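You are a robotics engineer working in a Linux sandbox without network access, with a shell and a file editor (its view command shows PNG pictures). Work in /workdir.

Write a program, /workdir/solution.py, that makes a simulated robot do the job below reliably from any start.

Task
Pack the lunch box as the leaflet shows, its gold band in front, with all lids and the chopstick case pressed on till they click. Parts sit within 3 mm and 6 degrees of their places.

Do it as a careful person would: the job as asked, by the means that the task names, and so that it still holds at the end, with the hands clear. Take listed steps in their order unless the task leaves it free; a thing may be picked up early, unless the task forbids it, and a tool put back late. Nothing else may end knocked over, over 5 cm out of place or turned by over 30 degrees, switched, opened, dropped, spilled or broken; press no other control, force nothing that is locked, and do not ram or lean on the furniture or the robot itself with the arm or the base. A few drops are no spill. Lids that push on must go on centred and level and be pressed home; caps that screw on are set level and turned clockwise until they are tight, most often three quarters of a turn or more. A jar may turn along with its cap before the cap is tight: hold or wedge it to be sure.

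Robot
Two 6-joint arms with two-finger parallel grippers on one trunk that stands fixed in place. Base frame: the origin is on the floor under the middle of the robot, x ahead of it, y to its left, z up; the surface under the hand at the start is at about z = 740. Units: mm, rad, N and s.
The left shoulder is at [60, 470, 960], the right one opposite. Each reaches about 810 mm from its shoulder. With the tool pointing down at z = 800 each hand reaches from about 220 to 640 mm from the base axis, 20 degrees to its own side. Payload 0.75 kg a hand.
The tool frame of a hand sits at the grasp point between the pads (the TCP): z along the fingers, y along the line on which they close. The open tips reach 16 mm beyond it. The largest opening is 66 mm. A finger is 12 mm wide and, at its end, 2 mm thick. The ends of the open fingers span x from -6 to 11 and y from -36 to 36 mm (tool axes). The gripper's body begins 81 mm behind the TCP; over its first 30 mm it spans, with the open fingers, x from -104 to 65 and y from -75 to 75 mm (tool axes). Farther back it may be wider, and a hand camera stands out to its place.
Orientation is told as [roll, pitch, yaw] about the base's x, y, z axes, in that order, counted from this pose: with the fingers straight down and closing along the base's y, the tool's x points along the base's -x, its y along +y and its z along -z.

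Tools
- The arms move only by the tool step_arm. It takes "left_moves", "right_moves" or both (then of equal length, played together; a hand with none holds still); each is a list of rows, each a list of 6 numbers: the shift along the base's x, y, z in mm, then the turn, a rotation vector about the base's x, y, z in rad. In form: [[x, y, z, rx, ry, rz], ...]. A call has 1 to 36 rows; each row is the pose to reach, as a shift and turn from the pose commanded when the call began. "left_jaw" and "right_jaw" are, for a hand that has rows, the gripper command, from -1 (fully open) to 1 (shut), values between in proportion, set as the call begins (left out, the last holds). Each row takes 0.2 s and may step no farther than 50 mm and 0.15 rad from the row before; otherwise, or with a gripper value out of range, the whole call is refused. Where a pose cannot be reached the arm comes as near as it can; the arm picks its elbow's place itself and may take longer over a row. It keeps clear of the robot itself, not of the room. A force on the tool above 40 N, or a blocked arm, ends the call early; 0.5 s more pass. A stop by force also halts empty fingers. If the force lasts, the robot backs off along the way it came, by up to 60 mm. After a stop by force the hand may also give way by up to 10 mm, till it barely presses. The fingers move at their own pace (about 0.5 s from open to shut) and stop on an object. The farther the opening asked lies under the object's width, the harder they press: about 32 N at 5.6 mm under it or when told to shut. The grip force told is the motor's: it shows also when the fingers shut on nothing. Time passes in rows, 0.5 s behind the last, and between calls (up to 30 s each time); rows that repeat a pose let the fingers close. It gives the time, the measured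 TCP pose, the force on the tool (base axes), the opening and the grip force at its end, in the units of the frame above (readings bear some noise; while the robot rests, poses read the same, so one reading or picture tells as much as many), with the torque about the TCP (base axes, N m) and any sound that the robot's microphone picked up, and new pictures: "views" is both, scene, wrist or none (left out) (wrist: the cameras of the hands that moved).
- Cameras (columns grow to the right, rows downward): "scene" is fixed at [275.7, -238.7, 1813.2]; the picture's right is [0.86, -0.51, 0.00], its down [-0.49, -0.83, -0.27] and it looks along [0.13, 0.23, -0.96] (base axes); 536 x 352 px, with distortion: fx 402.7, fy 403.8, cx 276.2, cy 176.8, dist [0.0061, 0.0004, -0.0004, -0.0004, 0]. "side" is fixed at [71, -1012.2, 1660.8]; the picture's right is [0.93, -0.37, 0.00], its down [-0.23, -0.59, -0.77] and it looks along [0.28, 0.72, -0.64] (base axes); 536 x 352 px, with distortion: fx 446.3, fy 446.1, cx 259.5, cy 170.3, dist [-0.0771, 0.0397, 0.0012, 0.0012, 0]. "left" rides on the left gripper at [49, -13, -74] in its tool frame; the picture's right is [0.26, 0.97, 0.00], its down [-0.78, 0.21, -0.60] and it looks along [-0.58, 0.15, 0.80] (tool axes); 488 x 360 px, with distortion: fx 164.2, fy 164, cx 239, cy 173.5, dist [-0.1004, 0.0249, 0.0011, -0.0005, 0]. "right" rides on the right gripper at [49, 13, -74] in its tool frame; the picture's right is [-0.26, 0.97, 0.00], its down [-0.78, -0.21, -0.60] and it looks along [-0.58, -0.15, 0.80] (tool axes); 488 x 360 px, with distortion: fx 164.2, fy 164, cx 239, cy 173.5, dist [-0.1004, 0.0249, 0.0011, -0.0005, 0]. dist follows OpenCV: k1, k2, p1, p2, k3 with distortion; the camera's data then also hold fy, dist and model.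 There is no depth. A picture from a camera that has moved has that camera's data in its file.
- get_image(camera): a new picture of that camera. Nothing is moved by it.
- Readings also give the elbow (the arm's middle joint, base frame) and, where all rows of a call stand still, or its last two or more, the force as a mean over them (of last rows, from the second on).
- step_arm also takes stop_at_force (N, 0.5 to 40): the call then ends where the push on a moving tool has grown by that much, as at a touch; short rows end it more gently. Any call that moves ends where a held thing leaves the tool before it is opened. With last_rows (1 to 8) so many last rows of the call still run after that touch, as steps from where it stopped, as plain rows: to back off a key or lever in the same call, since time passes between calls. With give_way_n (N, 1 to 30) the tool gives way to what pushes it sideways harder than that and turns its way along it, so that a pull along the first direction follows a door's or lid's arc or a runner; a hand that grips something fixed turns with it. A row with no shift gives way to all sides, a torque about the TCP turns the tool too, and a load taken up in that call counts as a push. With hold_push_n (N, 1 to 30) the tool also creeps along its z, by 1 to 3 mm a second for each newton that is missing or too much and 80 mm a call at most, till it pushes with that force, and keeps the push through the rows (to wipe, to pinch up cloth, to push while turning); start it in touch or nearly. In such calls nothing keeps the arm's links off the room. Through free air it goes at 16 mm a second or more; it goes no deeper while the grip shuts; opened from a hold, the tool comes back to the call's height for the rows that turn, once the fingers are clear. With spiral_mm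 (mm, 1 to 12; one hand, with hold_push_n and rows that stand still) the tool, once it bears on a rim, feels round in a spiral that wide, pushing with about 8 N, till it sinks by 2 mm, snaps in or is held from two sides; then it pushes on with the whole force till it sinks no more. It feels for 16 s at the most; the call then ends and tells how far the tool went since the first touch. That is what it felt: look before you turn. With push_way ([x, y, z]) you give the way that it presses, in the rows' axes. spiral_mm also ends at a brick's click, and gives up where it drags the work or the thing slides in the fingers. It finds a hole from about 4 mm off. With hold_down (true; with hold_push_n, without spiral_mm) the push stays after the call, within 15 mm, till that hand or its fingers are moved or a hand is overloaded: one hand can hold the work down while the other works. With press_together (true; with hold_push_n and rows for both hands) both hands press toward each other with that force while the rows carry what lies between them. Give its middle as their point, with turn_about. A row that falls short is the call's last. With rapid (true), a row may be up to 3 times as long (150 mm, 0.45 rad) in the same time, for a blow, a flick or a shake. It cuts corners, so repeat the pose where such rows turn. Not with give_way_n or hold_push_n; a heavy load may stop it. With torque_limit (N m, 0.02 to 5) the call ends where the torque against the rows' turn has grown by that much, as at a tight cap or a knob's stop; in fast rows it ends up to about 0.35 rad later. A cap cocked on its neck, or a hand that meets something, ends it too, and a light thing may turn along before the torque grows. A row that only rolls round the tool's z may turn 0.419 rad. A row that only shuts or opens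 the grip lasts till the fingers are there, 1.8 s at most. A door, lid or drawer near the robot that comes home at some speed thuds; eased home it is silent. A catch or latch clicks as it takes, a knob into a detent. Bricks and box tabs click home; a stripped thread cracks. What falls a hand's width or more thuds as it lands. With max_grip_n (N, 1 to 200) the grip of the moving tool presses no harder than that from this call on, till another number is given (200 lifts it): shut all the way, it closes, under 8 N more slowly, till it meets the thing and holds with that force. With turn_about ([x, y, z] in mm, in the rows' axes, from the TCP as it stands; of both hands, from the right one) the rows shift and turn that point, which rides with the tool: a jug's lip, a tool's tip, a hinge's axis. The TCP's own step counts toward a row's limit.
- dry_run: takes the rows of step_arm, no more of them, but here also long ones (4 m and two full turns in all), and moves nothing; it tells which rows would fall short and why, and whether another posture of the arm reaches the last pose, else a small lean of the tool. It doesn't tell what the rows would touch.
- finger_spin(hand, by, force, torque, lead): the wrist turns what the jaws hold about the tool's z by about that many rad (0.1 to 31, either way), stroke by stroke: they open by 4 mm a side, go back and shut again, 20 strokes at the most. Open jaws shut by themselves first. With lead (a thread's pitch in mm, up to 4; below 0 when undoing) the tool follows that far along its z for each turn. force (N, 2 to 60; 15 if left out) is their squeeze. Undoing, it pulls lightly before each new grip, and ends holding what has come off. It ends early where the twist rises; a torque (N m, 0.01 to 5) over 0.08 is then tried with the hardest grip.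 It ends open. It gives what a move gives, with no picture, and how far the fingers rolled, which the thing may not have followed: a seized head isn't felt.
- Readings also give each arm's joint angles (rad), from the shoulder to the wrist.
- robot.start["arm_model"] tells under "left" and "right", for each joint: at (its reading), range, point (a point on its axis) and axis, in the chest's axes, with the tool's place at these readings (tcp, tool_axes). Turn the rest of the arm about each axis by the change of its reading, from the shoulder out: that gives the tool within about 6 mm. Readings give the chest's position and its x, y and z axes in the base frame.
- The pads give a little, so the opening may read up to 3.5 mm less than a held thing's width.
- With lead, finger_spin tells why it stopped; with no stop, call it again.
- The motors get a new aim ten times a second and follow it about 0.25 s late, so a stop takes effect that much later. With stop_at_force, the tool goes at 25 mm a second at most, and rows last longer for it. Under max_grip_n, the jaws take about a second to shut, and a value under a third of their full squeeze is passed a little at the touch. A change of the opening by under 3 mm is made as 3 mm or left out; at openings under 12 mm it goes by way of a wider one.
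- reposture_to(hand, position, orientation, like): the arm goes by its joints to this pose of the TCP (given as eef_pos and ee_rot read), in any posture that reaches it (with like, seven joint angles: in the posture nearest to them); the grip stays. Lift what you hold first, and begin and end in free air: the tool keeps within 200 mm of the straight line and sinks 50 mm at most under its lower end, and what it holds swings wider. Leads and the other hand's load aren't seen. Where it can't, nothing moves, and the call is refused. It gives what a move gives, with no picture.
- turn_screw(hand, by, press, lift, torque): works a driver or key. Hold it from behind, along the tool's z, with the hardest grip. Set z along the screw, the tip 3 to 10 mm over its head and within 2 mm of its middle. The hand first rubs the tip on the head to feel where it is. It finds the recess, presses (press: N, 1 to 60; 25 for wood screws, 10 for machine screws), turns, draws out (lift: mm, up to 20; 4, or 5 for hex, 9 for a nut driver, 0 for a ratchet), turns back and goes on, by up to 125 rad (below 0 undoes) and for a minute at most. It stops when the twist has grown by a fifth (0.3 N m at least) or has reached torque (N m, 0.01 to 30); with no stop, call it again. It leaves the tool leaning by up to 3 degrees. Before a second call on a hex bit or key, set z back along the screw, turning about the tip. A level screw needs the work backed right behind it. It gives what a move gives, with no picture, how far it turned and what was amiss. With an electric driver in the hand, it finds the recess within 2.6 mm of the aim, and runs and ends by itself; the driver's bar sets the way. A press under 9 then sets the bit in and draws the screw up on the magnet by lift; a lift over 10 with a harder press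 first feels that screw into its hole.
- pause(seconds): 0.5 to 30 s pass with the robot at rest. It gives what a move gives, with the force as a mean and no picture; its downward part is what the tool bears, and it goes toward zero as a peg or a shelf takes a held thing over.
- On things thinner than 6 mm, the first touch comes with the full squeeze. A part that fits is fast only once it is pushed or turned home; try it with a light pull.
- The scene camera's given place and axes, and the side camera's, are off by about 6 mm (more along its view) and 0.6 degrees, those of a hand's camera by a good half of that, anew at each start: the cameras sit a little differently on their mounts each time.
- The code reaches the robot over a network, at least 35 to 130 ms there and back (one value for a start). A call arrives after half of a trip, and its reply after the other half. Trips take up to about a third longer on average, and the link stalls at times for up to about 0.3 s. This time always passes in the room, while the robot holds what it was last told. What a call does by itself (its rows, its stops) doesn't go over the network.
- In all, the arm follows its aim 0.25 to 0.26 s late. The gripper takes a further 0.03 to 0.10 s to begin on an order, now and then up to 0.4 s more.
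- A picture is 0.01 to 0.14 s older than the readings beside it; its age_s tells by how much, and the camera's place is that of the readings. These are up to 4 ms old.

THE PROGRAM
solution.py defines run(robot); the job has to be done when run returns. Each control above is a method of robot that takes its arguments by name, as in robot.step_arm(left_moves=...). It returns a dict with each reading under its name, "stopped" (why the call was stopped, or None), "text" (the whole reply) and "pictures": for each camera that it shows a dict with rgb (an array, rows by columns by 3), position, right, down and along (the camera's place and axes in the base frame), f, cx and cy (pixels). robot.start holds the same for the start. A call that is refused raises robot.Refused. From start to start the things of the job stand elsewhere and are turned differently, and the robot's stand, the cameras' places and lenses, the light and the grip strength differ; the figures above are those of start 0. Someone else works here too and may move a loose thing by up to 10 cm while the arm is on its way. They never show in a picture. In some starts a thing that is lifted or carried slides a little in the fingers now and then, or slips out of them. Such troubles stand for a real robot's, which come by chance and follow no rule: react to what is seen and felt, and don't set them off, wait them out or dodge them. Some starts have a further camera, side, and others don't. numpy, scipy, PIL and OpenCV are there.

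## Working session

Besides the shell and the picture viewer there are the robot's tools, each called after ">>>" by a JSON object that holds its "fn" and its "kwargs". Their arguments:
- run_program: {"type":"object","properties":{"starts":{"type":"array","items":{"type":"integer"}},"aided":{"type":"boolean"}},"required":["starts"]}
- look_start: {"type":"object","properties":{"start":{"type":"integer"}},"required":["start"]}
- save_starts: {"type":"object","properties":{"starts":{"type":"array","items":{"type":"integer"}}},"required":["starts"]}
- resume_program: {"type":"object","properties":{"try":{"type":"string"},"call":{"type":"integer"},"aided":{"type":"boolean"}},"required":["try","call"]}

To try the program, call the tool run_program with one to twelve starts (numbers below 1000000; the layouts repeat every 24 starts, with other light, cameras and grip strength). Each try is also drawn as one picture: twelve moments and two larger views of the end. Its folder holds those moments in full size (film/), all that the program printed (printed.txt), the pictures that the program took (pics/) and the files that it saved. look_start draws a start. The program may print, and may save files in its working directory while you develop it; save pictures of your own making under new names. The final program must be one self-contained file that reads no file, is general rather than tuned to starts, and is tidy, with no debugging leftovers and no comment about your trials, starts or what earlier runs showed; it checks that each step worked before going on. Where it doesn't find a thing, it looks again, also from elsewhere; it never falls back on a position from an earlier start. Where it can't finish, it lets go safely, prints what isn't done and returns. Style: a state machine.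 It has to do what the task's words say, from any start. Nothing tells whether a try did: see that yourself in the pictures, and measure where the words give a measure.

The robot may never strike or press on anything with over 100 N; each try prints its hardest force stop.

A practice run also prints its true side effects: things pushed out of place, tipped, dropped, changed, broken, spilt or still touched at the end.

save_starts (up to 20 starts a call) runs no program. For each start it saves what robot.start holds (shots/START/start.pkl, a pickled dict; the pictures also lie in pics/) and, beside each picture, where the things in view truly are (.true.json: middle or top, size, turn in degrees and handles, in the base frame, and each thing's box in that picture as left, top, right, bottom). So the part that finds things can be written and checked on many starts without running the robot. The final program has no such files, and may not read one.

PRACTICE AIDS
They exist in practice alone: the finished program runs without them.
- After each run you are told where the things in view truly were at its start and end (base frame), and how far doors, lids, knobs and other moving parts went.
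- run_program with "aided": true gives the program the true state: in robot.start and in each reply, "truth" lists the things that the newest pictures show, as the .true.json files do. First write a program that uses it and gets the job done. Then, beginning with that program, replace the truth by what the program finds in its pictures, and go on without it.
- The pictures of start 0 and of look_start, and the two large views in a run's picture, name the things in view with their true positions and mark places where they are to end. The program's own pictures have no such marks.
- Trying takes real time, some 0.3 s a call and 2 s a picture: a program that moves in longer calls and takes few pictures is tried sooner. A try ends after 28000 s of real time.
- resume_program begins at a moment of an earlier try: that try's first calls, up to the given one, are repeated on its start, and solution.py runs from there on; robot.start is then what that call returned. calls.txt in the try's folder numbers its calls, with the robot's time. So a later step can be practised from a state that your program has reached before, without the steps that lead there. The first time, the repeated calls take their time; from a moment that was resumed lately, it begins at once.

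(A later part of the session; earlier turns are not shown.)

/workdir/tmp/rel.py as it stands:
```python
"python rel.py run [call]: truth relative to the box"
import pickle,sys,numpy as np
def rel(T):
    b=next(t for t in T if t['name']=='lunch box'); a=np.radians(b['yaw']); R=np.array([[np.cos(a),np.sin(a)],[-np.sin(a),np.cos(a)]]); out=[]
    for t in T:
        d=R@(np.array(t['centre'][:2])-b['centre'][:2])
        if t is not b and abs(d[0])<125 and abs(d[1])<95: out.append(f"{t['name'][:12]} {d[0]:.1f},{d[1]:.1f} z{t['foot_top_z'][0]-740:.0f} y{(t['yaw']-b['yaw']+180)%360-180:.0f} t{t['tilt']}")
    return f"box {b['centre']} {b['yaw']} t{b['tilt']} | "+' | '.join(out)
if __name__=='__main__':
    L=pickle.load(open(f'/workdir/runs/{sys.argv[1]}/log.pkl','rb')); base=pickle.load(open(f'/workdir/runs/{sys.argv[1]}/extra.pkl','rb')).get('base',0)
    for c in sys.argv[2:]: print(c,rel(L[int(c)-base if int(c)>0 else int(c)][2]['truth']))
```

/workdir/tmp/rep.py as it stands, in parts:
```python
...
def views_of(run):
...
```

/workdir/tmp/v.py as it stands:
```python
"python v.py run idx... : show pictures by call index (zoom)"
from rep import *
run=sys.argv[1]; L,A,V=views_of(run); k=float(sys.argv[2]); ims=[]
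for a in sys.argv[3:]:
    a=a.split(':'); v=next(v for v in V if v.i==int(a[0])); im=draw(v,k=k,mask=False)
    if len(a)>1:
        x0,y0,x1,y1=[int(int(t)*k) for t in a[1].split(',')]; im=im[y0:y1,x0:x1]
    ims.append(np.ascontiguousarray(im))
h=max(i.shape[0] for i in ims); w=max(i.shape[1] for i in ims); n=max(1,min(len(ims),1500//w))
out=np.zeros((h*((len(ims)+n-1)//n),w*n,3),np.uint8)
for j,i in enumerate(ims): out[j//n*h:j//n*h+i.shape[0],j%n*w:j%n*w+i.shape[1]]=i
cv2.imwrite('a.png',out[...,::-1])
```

```bash
cd /workdir; sed -n '/^\[652.*STATE approach/,$p' runs/020_start7/dbg.txt | grep -v -e 'STATE [tcin]' -e cand | cut -c1-130 | sed 's/^\[\([0-9]*\) [0-9]*s\]/\1/' | grep -v -e ' at ' -e '^ ' -e Trace| head -120; python tmp/rel.py 020_start7 652
```

```text
652 STATE approach cup lid
652 plan right 3.4 [0. 0. 7.] 0.0 True
656 part cup lid right [-0.2  0.2 -0.6 -0. ] 1.0 57
659 part cup lid right [-0.5 -0.1 -0.6 -0. ] 0.86 48
663 gripped 46.4 8.1 [-1.6  0.3  0.2  0.2  0.1 -0.4]
668 held [ 0.4 -1.2  0.3  2.7  0.9 -0. ] 0.78 32 46.4
668 box right [-0.1 -0.1 -1.1  0.3] 0.84 83
668 part kimchi cup right [-0.3  0.  -0.  -0. ] 0.92 11
672 held [ 0.3  0.2 -0.5  1.3  0.2 -0. ] 0.72 29 46.4
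672 box right [-0.   0.1 -0.7  0. ] 0.88 57
672 part kimchi cup right [0. 0. 0. 0.] 0.0 0
675 over [-0.2  0.3 -0.3 -0.3  0.1 -0. ]
675 STATE set_on cup lid
677   sink 1.5 [-0.7  0.1 -0.4] [1.0, 1.7, 4.9] 46.4
678   sink 3.0 [-1.   0.3 -1.8] [1.4, 1.6, 4.9] 46.4
679   sink 4.5 [-0.9 -0.1 -3. ] [0.2, 0.3, 5.3] 46.4
680   sink 6.0 [-0.7  0.1 -3.2] [0.5, -0.3, 6.0] 46.4
681   sink 7.5 [-0.2  0.2 -5.3] [1.3, 1.0, 7.7] 46.4
682   sink 9.0 [-0.2  0.4 -5.5] [0.6, 0.9, 8.7] 46.4
683   sink 10.5 [-0.7  0.5 -6.4] [0.4, -0.5, 9.0] 46.4
684   sink 12.0 [-0.8  0.9 -7.2] [0.0, -0.7, 10.0] 46.7
684 down [-0.8  1.   2.8  0.4 -0.  -0.2] 10.0
686 peek
692 STATE press cup lid
694 part cup lid right [0.1 1.4 1.1 0. ] 0.67 38
699   sink 1.5 [-0.9 -0.6 -1.4] [0.9, 1.1, 3.0] 0.0
700   sink 3.0 [-1.  -0.6 -2.5] [0.2, 2.1, 3.7] 0.0
701   sink 4.5 [-1.1 -0.5 -4.2] [1.7, 1.4, 3.7] 0.0
702   sink 6.0 [-1.  -0.4 -4.9] [0.3, 0.6, 4.7] 0.0
703   sink 7.5 [-0.9 -0.2 -5.1] [0.3, -0.2, 7.7] 0.0
704   sink 9.0 [-0.9  0.3 -5.4] [1.0, 1.1, 10.6] 0.0
705   sink 10.5 [-0.8  0.5 -5.5] [-0.5, -2.7, 12.7] 0.0
706   sink 12.0 [-0.8  0.8 -5.5] [-1.3, -3.8, 12.2] 0.0
707   sink 13.5 [-0.3  1.1 -5.4] [-1.2, -2.8, 15.6] 0.0
708   sink 15.0 [-0.1  1.7 -5.5] [-1.1, -3.8, 17.1] 0.0
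709   sink 16.5 [-0.2  2.2 -5.5] [-3.0, -6.7, 20.6] 0.0
710   sink 18.0 [ 0.2  2.8 -5.6] [-1.0, -4.3, 20.0] 0.0
711 KEY heard snap
711   sink 19.5 [ 0.1  2.8 -6.7] [-3.7, -10.2, 20.8] 0.0
712   sink 21.0 [ 0.2  3.1 -6.7] [-3.3, -8.9, 22.1] 0.0
713   sink 22.5 [ 0.6  3.7 -6.8] [-5.6, -11.7, 23.9] 0.0
714   sink 24.0 [ 0.7  3.9 -6.9] [-5.3, -12.3, 26.9] 0.0
719 box right [ 0.3  0.3 -0.8 -0.2] 0.92 77
719 part cup lid right [ 1.2  3.6  1.1 -0. ] 0.95 54
719 PLACED cup lid [-5.   1.3  0.1] False
719 STATE approach cup lid
719 plan right 4.5 [0. 0. 7.] 0.0 True
723 part cup lid right [-0.2  0.3 -0.8 -0. ] 0.98 56
726 part cup lid right [-0.5  0.2 -1.3 -0. ] 0.8 45
731 gripped 46.4 8.7 [-0.7  0.1  0.  -0.1 -0.  -0.1]
736 held [ 0.9 -1.2 -1.6  2.6  0.9 -0. ] 0.71 30 46.2
736 box right [-0.1 -0.2 -1.  -0.4] 0.9 69
736 part kimchi cup right [-0.2  0.9  0.  -0. ] 0.6 6
740 held [-0.1  0.2 -0.4  1.4  0.8  0. ] 0.52 22 46.2
740 box right [ 0.   0.4 -0.7  0.2] 0.9 63
740 part kimchi cup right [0. 0. 0. 0.] 0.0 0
742 over [-0.1  0.5 -0.1  0.1  0.1  0.2]
742 STATE set_on cup lid
744   sink 1.5 [-0.8 -0.  -1.4] [0.5, 1.5, 3.3] 46.2
745   sink 3.0 [-0.5 -0.2 -3.1] [0.5, 1.6, 4.0] 46.2
746   sink 4.5 [-0.6 -0.2 -3.5] [0.9, 0.1, 5.6] 46.2
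747   sink 6.0 [-0.5  0.1 -4.3] [1.5, -0.3, 5.6] 46.2
748   sink 7.5 [-0.5  0.2 -4.8] [0.9, 1.0, 8.1] 46.2
749   sink 9.0 [-0.6  0.3 -5.3] [-0.4, -1.1, 10.4] 46.2
749 down [-0.5  0.4  4.7  0.3 -0.2  0.2] 10.4
751 peek
757 STATE press cup lid
759 part cup lid right [0.2 1.7 1.2 0. ] 0.95 54
765   sink 1.5 [-0.8 -0.1 -1.3] [1.8, 2.1, 3.2] 0.0
766   sink 3.0 [-1.1  0.2 -2.7] [0.1, 1.9, 4.2] 0.0
767   sink 4.5 [-1.1 -0.  -4.4] [0.4, 0.7, 2.4] 0.0
768   sink 6.0 [-1.   0.4 -5. ] [-0.5, -0.2, 5.1] 0.0
769   sink 7.5 [-0.9  0.8 -5.2] [-0.3, -1.5, 6.7] 0.0
770   sink 9.0 [-0.8  0.9 -5.5] [1.2, -0.8, 10.4] 0.0
771   sink 10.5 [-0.8  1.2 -5.6] [0.3, -1.3, 11.9] 0.0
772   sink 12.0 [-0.1  1.8 -5.6] [1.0, -0.5, 14.7] 0.0
773   sink 13.5 [ 0.1  2.2 -5.7] [-2.8, -2.6, 18.7] 0.0
774 KEY heard snap
774   sink 15.0 [ 0.2  2.4 -6.7] [-0.2, -4.0, 17.5] 0.0
775   sink 16.5 [ 0.4  3.  -6.7] [-0.2, -3.3, 19.2] 0.0
776   sink 18.0 [ 0.7  3.7 -7.1] [-2.3, -3.1, 21.1] 0.0
777   sink 19.5 [ 0.7  4.2 -7.1] [-2.5, -4.1, 25.2] 0.0
778   sink 21.0 [ 1.   4.6 -7. ] [-2.4, -6.3, 27.0] 0.0
779   sink 22.5 [ 1.1  5.  -6.9] [-2.8, -7.5, 28.5] 0.0
780   sink 24.0 [ 1.3  5.7 -7.1] [-3.2, -8.1, 31.8] 0.0
785 box right [ 0.3  0.6 -0.7 -0.2] 0.91 80
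785 part cup lid right [ 2.1  5.3  0.9 -0. ] 0.93 53
785 PLACED cup lid [-7.   2.4  0.3] False
785 STATE approach box lid
785 plan right 0.8 [ 0.  0. 22.] 0.0 True
789 part box lid right [-0.5 -0.3 -0.2 -0.1] 0.95 60
792 part box lid right [-0.1  0.9 -0.6 -0. ] 1.0 73
795 part box lid right [ 0.   0.  -0.9  0.3] 1.0 72
801 gripped 27.8 33.1 [-0.2  0.5  0.1 -0.2  0.3 -0. ]
806 held [-0.2  0.1 -1.3  0.3 -0.2  0.2] 0.84 41 27.8
806 box right [-0.3  0.  -0.   0.4] 0.5 25
810 held [-0.  -0.1 -0.1 -0.2  0.1 -0. ] 0.82 40 27.8
810 box right [-0.1  0.  -0.   0.2] 0.42 22
812 over [-0.2 -0.8 -0.8 -0.3  0.3  0.2]
812 STATE set_on box lid
814   sink 1.5 [-0.5 -0.5 -2.2] [1.5, 2.4, 1.9] 27.8
815   sink 3.0 [-0.4 -0.4 -2.5] [2.6, 2.5, 2.4] 27.8
816   sink 4.5 [-0.  -0.4 -3.1] [2.7, 1.6, 4.3] 27.8
817   sink 6.0 [ 0.2 -0.3 -5.9] [1.8, 1.1, 1.8] 27.8
818   sink 7.5 [ 0.2 -0.  -6.7] [2.3, 1.7, 2.6] 27.8
819   sink 9.0 [ 0.2  0.3 -6.9] [1.3, 0.3, 4.8] 27.8
820   sink 10.5 [ 0.3  0.3 -7.2] [2.7, 2.6, 7.2] 27.8
821   sink 12.0 [ 0.4  0.3 -7.3] [1.4, 0.4, 11.5] 27.8
822   sink 13.5 [ 0.5  0.4 -7.3] [1.2, 0.4, 12.9] 27.8
823   sink 15.0 [ 0.4  0.6 -7.5] [0.6, -1.0, 16.0] 27.8
824   sink 16.5 [ 0.5  0.7 -7.5] [1.5, 1.0, 17.1] 27.8
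825   sink 18.0 [ 0.6  0.9 -7.6] [-0.3, -1.5, 19.6] 27.8
825 down [ 0.7  1.   2.3  0.4 -0.   0.3] 19.6
826 KEY heard snap
827 STATE recover box lid
830 STATE recover box lid
Refused: it found no way there; nothing moved
652 box [302.0, -16.0, 767.0] -97.0 t0 | long divider 0.0,0.0 z4 y0 t0 | short divide -1.0,-0.1 z4 y90 t0 | small croque -30.3,41.6 z4 y0 t0 | small croque -79.5,40.6 z4 y0 t0 | chicken bite 81.6,41.2 z4 y-5 t0 | chicken bite 30.0,43.0 z4 y-4 t0 | rice roll sl -84.4,-42.6 z4 y-1 t0 | rice roll sl -32.1,-42.2 z4 y-9 t0 | kimchi cup 30.4,-42.6 z4 y112 t0 | kimchi cup 81.9,-43.3 z4 y-111 t0
```

```bash
cd /workdir/tmp; python - <<'EOF'
from rep import *
L,A,V=views_of('020_start7')
for i in (826,827,828,829,830): print(i,L[i][0],list(L[i][1].keys()),L[i][2]['stopped'],L[i][2].get('heard'),L[i][2]['left_force'],L[i][2]['right_force'])
print([l for l in L[711][2]['text'].split('\n') if 'snap' in l])
EOF
python v.py 020_start7 1.0 806 810 668 686 785 552; python rel.py 020_start7 785 825
```

```text
826 step_arm ['left_moves'] stopped in row 12 (left hand): the force on the tool passed its limit at 40 N (the readings are from after the stop) (hand on the other arm); the commanded pose is now the measured one snap [5.1, -8.4, -0.1] [6.4, 9.3, 1.2]
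827 reposture_to ['hand', 'position', 'orientation', 'like'] None None [-1.4, 2.3, 4.0] [5.7, 9.8, -0.3]
828 step_arm ['right_moves'] None None [-0.1, 0.8, 4.0] [6.4, 10.3, -22.9]
829 step_arm ['right_moves'] stopped in row 5 (right hand): the force on the tool passed its limit at 40 N (the readings are from after the stop) (hand on the other arm); the commanded pose is now the measured one None [-0.1, 2.4, -1.8] [-1.6, -3.0, -6.6]
830 reposture_to ['hand', 'position', 'orientation', 'like'] None None [-1.3, 2.1, -1.3] [1.7, 0.8, -4.4]
['heard: snap']
785 box [302.0, -15.0, 767.0] -97.0 t0 | long divider -0.1,1.0 z4 y0 t0 | short divide -1.0,-0.1 z4 y90 t0 | small croque -30.3,41.6 z4 y0 t0 | small croque -79.7,41.6 z4 y0 t0 | chicken bite 81.6,41.2 z4 y-5 t0 | chicken bite 29.9,44.0 z4 y-4 t0 | rice roll sl -84.6,-41.6 z4 y-2 t0 | rice roll sl -32.1,-42.2 z4 y-9 t0 | kimchi cup 24.2,-41.4 z4 y109 t0 | kimchi cup 74.6,-41.2 z4 y-112 t0 | cup lid 74.6,-41.2 z26 y126 t0 | cup lid 24.2,-41.4 z26 y-2 t0
825 box [302.0, -14.0, 767.0] -97.0 t0 | long divider -0.1,1.0 z4 y0 t0 | short divide 0.0,0.0 z4 y90 t0 | small croque -29.3,41.7 z4 y0 t0 | small croque -78.7,41.7 z4 y0 t0 | chicken bite 82.6,41.4 z4 y-5 t0 | chicken bite 29.9,44.0 z4 y-4 t0 | rice roll sl -83.6,-41.5 z4 y-2 t0 | rice roll sl -31.2,-41.1 z4 y-9 t0 | kimchi cup 25.2,-41.2 z4 y109 t0 | kimchi cup 74.6,-41.2 z4 y-112 t0 | cup lid 74.6,-41.2 z26 y126 t0 | cup lid 25.2,-41.2 z26 y-2 t0 | lunch box li 0.0,0.0 z48 y0 t0
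```

View /workdir/tmp/a.png

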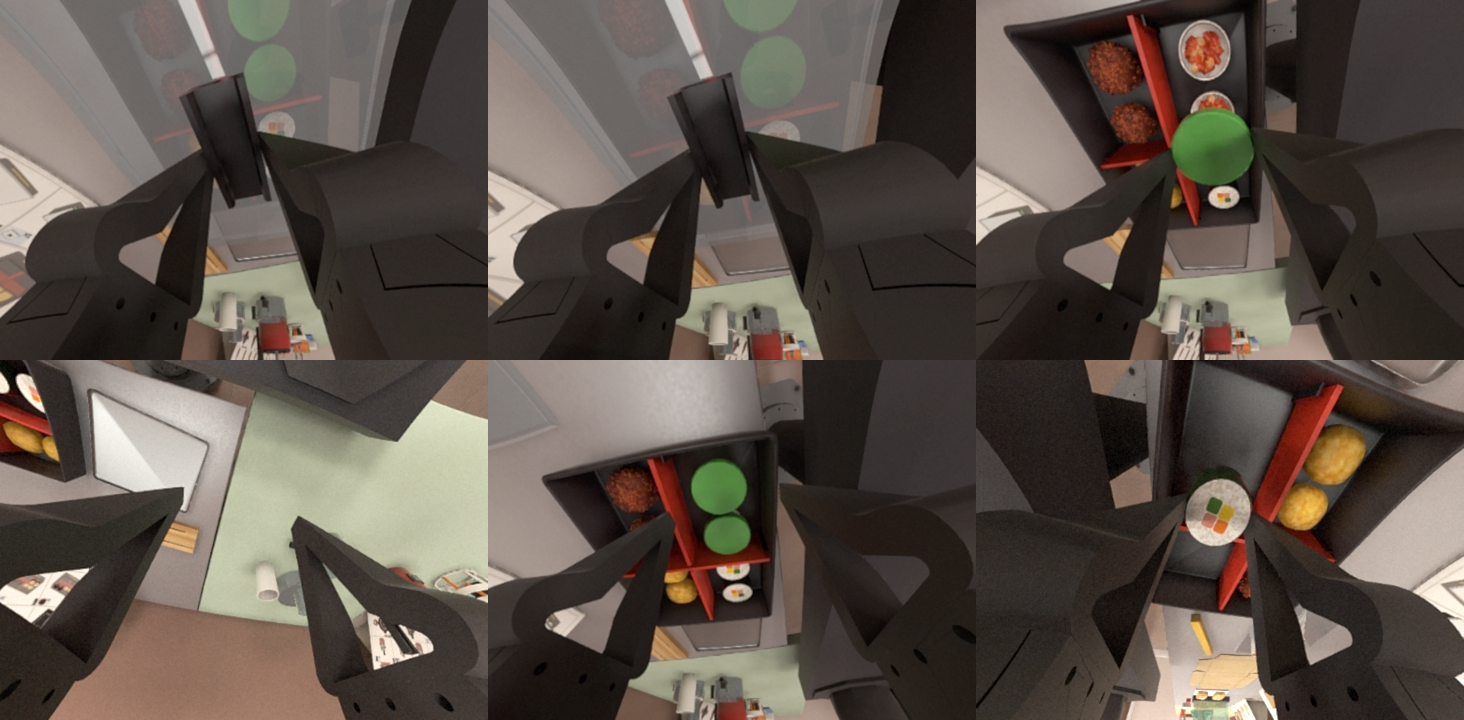

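```bash
cd /workdir; ls; ls src; wc -l src/*; cat src/build.sh; cat solution.py
```

```text
__pycache__
core.py
dev.py
harness.py
kin.py
pics
runs
shots
solution.py
src
start0
tmp
a_base.py
b_arm.py
build.sh
c_view.py
d_box.py
e_parts.py
f_scene.py
g_plan.py
h_job.py
   96 src/a_base.py
  202 src/b_arm.py
    2 src/build.sh
  262 src/c_view.py
  196 src/d_box.py
  143 src/e_parts.py
  140 src/f_scene.py
  193 src/g_plan.py
  392 src/h_job.py
 1626 total
#!/bin/sh
cd /workdir/src; cat [a-z]_*.py > ../core.py
import sys; sys.path.insert(0,'/workdir')
import core, harness
run=harness.wrap(core.run)
```

```bash
cd /workdir; cat src/a_base.py src/b_arm.py
```

```text
"""Pack the lunch box as its leaflet shows.

The hand cameras first calibrate both arms against the box rim and the fingertips.  A state machine then
brings the box within reach of both arms and works through the leaflet, measuring each part just before it
is taken and again after it is put down.  Units are mm, rad and N; a pose is a pair (position, rotation).
"""
import itertools
from dataclasses import dataclass, field

import cv2
import numpy as np
from scipy.ndimage import map_coordinates
from scipy.optimize import least_squares
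from scipy.spatial.transform import Rotation

TABLE = 740.0
UP = np.array([0.0, 0.0, 1.0])


class Failed(Exception):
    """A step could not be done; the message tells what is left undone."""


class Stopped(Exception):
    """A move was cut short: the hand met something, or lost what it held."""


# ---------------------------------------------------------------- geometry

def turn(vector):
    """Rotation matrix of a rotation vector."""
    return cv2.Rodrigues(np.array(vector, float))[0]


def turn_of(matrix):
    """Rotation vector of a rotation matrix."""
    return Rotation.from_matrix(matrix).as_rotvec()


def rot_z(angle):
    c, s = np.cos(angle), np.sin(angle)
    return np.array([[c, -s, 0.0], [s, c, 0.0], [0.0, 0.0, 1.0]])


def rot_y(angle):
    c, s = np.cos(angle), np.sin(angle)
    return np.array([[c, 0.0, s], [0.0, 1.0, 0.0], [-s, 0.0, c]])


def wrap(angle, period=2 * np.pi):
    return (angle + period / 2) % period - period / 2


def length(vector):
    return float(np.linalg.norm(vector))


def flat_pose(x, y, z, yaw=0.0):
    return np.array([x, y, z], float), rot_z(yaw)


def yaw_of(pose):
    return float(np.arctan2(pose[1][1, 0], pose[1][0, 0]))


def compose(a, b):
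    return a[0] + a[1] @ b[0], a[1] @ b[1]


def inverse(a):
    return -a[1].T @ a[0], a[1].T


def apply(pose, points):
    return pose[0] + np.asarray(points, float) @ pose[1].T


def nudged(pose, step):
    """The pose shifted by step[:3] and turned about its own origin by step[3:], in the outer axes."""
    return pose[0] + step[:3], turn(step[3:]) @ pose[1]


def difference(a, b):
    """The step that nudges pose b into pose a."""
    return np.r_[a[0] - b[0], turn_of(a[1] @ b[1].T)]


def raised(pose, height):
    return pose[0] + height * UP, pose[1]


def hand_turn(yaw, lean=0.0):
    """Fingers down with the camera's side toward yaw; lean tips the hand over toward the camera's side."""
    return rot_z(yaw) @ rot_y(lean) @ np.diag([1.0, -1.0, -1.0])


# ---------------------------------------------------------------- the arms

UPPER_ARM = np.array([59.5, 0.0, 300.0])
FOREARM, HAND = 300.0, 200.0
ELBOW_OFFSET = np.arctan2(UPPER_ARM[0], UPPER_ARM[2])
MOST_REACH = 596.0                                  # shoulder to wrist, short of a straight elbow
JOINT_LOW = np.array([-2.9, -1.0, 0.3, -1.5, 0.25, -2.95])
JOINT_HIGH = np.array([2.9, 1.205, 2.6, 1.5, 2.15, 2.95])
OPEN = 66.0
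TIP = np.array([2.5, 0.0, 16.0])                    # middle between the fingertips, tool axes
HAND_BODY = np.array(list(itertools.product((-104.0, 65.0), (-96.0, 96.0), (-81.0, -150.0))))
TRUNK_FRONT, TRUNK_TOP = 145.0, 980.0
SWING = np.array([0.014, 0.05, 0.04, 0.025, 0.03, 0.025])       # more than friction holds each joint back


def forward(shoulder, q):
    swing = rot_z(q[0])
    fore = swing @ rot_y(q[1] + q[2])
    tool = fore @ rot_z(q[3]) @ rot_y(q[4]) @ rot_z(q[5])
    return shoulder + swing @ rot_y(q[1]) @ UPPER_ARM + FOREARM * fore[:, 2] + HAND * tool[:, 2], tool


def backward(shoulder, pose):
    """Joint angles (elbow up) for a tool pose."""
    wrist = pose[0] - HAND * pose[1][:, 2] - shoulder
    upper = length(UPPER_ARM)
    bend = np.arccos(np.clip((wrist @ wrist - upper ** 2 - FOREARM ** 2) / (2 * upper * FOREARM), -1, 1))
    swing = np.arctan2(wrist[1], wrist[0])
    lift = (np.arctan2(np.hypot(wrist[0], wrist[1]), wrist[2]) - ELBOW_OFFSET
            - np.arctan2(FOREARM * np.sin(bend), upper + FOREARM * np.cos(bend)))
    m = (rot_z(swing) @ rot_y(lift + bend + ELBOW_OFFSET)).T @ pose[1]
    return np.array([swing, lift, bend + ELBOW_OFFSET, np.arctan2(m[1, 2], m[0, 2]),
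                     np.arccos(np.clip(m[2, 2], -1, 1)), np.arctan2(m[2, 1], -m[2, 0])])


class Arm:
    """One arm, moved by true poses: it makes up for its encoders' offsets and for its joints' friction."""

    def __init__(self, robot, side):
        self.robot, self.side = robot, side
        self.sign = 1 if side == "left" else -1
        self.shoulder = np.array([60.0, 470.0 * self.sign, 960.0])
        self.base = self.shoulder, np.eye(3)        # where the shoulder truly is
        self.offset = np.zeros(6)                   # true joint angles less the read ones
        self.way = np.ones(6)                       # the way that each joint last moved
        self.trim = np.zeros((2, 6))                # learnt lag of each joint, going back and going forth
        self.doubt = np.diag([4.0, 0.006, 0.006]) ** 2      # about the shoulder's height and tilts
        self.tint = np.ones(3)                      # its camera's colour cast
        self.clicks = 0                             # heard so far
        self.shut = False
        self.read(robot.start)
        self.aim = self.q                           # the readings that the joints were last led to
        self.command = forward(self.shoulder, self.q)
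        picture = robot.start["pictures"][side]
        self.mount = compose(inverse(self.command), camera_pose(picture))

    def read(self, reply):
        self.reply = reply
        tool = Rotation.from_euler("xyz", reply[self.side + "_ee_rot"]).as_matrix() @ np.diag([-1.0, 1.0, -1.0])
        self.q = backward(self.shoulder, (np.array(reply[self.side + "_eef_pos"], float), tool))
        self.width = reply[self.side + "_gripper_width"]
        self.push = reply[self.side + "_force"][2]
        self.clicks += reply.get("text", "").count("click")

    @property
    def pose(self):
        return self.pose_at(self.q)

    def pose_at(self, q):
        """Where the tool truly is at these readings."""
        return compose(self.base, forward(0.0, q + self.offset))

    def joints(self, pose):
        """The readings at which the tool truly has this pose."""
        return backward(0.0, compose(inverse(self.base), pose)) - self.offset

    def margin(self, pose):
        """How well the pose lies within reach, roughly in mm; below zero it is out of reach."""
        room = MOST_REACH - length(pose[0] - HAND * pose[1][:, 2] - self.base[0])
        q = self.joints(pose)
        body = apply(forward(self.shoulder, q), HAND_BODY)
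        trunk = np.maximum(body[:, 0] - TRUNK_FRONT, body[:, 2] - TRUNK_TOP).min()
        return min(room, trunk, 400 * (q - JOINT_LOW).min(), 400 * (JOINT_HIGH - q).min())

    def jacobian(self, q, point):
        """Step of a point that rides with the tool, and the tool's turn, for each radian of each joint."""
        def at(angles):
            return compose(self.pose_at(angles), (point, np.eye(3)))
        return np.array([difference(at(q + 1e-4 * e), at(q)) for e in np.eye(6)]).T / 1e-4

    def lag(self, q, way):
        """How far the command has to lead joints that move this way."""
        pose = forward(self.shoulder, q)
        radius = length((pose[0] - HAND * pose[1][:, 2] - self.shoulder)[:2])
        back = np.array([-0.003, -radius * 7e-5, -0.011, -0.0015, -0.0025, -0.0025])
        forth = np.array([0.003, -0.003, -0.002, 0.0015, 0.0025, 0.0025])
        return np.where(way > 0, forth + self.trim[1], back + self.trim[0])

    def send(self, commands, **options):
        """Play commanded joint angles, one row each, split up where a row would be too long."""
        poses, last = [], self.command
        for q in commands:
            pose = forward(self.shoulder, q)
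            step = difference(pose, last)
            parts = int(max(length(step[:3]) / 48, length(step[3:]) / 0.14)) + 1
            poses += [nudged(last, step * (i + 1) / parts) for i in range(parts)]
            last = pose
        while poses:
            count = len(poses) if len(poses) <= 36 else 18
            batch, poses = poses[:count], poses[count:]
            rows = [difference(pose, self.command).tolist() for pose in batch]
            self.command = batch[-1]
            reply = self.robot.step_arm(**{self.side + "_moves": rows}, **options)
            self.read(reply)
            if reply["stopped"] or any("out of reach" in key for key in reply):
                self.restart()
            if reply["stopped"]:
                raise Stopped(reply["stopped"])

    def restart(self):
        """Make the commanded pose known again, where the arm stands."""
        self.way, self.aim = np.ones(6), self.q
        self.command = forward(self.shoulder, self.q + self.lag(self.q, self.way))
        angles = Rotation.from_matrix(self.command[1] @ np.diag([-1.0, 1.0, -1.0])).as_euler("xyz")
        self.read(self.robot.reposture_to(hand=self.side, position=self.command[0].tolist(), orientation=angles.tolist(),
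                                          like=list(self.reply[self.side + "_joint angles"])))

    def follow(self, goals):
        """Lead the joints through these readings, and rest at the last."""
        command, last = backward(self.shoulder, self.command), self.aim
        commands = []
        for q in goals:
            onward = (q - last) * self.way
            moving = (onward > 0) | (onward < -0.004)
            self.way = np.where(onward < -0.004, -self.way, self.way)
            command = np.where(moving, q + self.lag(q, self.way), command)
            last = np.where(moving, q, last)
            commands.append(command)
        self.aim = last
        self.send(commands + commands[-1:])

    def line(self, start, end, pace):
        """Readings along a straight line, pace mm a row; the wrist's roll goes the way that its joint allows."""
        a, b = self.joints(start), self.joints(end)
        roll = b[5] - a[5]
        step = difference((end[0], end[1] @ rot_z(-roll)), start)
        rows = int(max(length(step[:3]), 280 * length(step[3:]), 200 * abs(roll)) / pace) + 1
        path = []
        for share in np.arange(1, rows + 1) / rows:
            position, tool = nudged(start, step * share)
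            path.append(self.joints((position, tool @ rot_z(roll * share))))
        return path

    def move(self, *poses, pace=30.0):
        """Go through these poses on straight lines, and ease into the last."""
        stops = (self.pose_at(self.aim),) + poses
        path = [self.aim] + [q for a, b in zip(stops, poses) for q in self.line(a, b, pace)]
        self.follow(path[1:-1] + [path[-1] + share * (path[-2] - path[-1]) for share in (0.4, 0.1, 0.0)])

    def settle(self, pose, point=TIP, within=0.8, tries=4):
        """Come to a pose with each joint moving as it will on the way down, till a point of the tool is in place."""
        goal = self.joints(pose)
        down = self.joints(raised(pose, -40)) - goal
        for _ in range(tries):
            self.way, self.aim = np.where(abs(down) > 0.004, np.sign(down), 1.0), goal
            self.send([goal + self.lag(goal, self.way) - share * self.way * SWING
                       for share in (1.0, 0.7, 0.45, 0.3, 0.2, 0.1, 0.0, 0.0)])
            self.trim[(self.way > 0).astype(int), range(6)] += 0.6 * np.clip(goal - self.q, -0.01, 0.01)
            error = apply(self.pose, point) - apply(pose, point)
            if length(error[:2]) < within and abs(error[2]) < 2 * within:
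                break

    def sink(self, depth, force, step=1.5):
        """Go straight down, by depth at most, till the push has grown by force or something clicks."""
        start, free, clicks = self.pose_at(self.aim), self.push, self.clicks
        for down in np.arange(step, depth + step / 2, step):
            self.follow([self.joints(raised(start, -down))])
            say('  sink', round(down, 1), self.pose[0] - start[0], self.reply[self.side + '_force'], self.width) #dbg
            free = min(free, self.push)
            if self.clicks > clicks or self.push - free > force:
                break

    def level(self, gap):
        """Raise and tilt the shoulder's model, given that the fingertips truly lie lower by gap."""
        lever = apply(self.pose, TIP) - self.base[0]
        slope = np.array([1.0, lever[1], -lever[0]])
        gain = self.doubt @ slope / (slope @ self.doubt @ slope + 0.1)
        self.doubt = self.doubt - np.outer(gain, slope @ self.doubt)
        self.base = nudged(self.base, np.r_[0, 0, -gain * gap, 0])

    def grip(self, width, force=200.0, rows=3):
        """Set the opening, or shut with width 0, and wait for the fingers."""
        jaw = float(np.clip(1 - width / 33.0, -1, 1))
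        self.shut = width == 0
        self.send([backward(self.shoulder, self.command)] * rows, max_grip_n=force, **{self.side + "_jaw": jaw})

    def look(self):
        """A picture from this hand, at rest."""
        self.read(self.robot.pause(seconds=0.5))
        return View(self.robot.get_image(camera=self.side)["pictures"][self.side], self)
```

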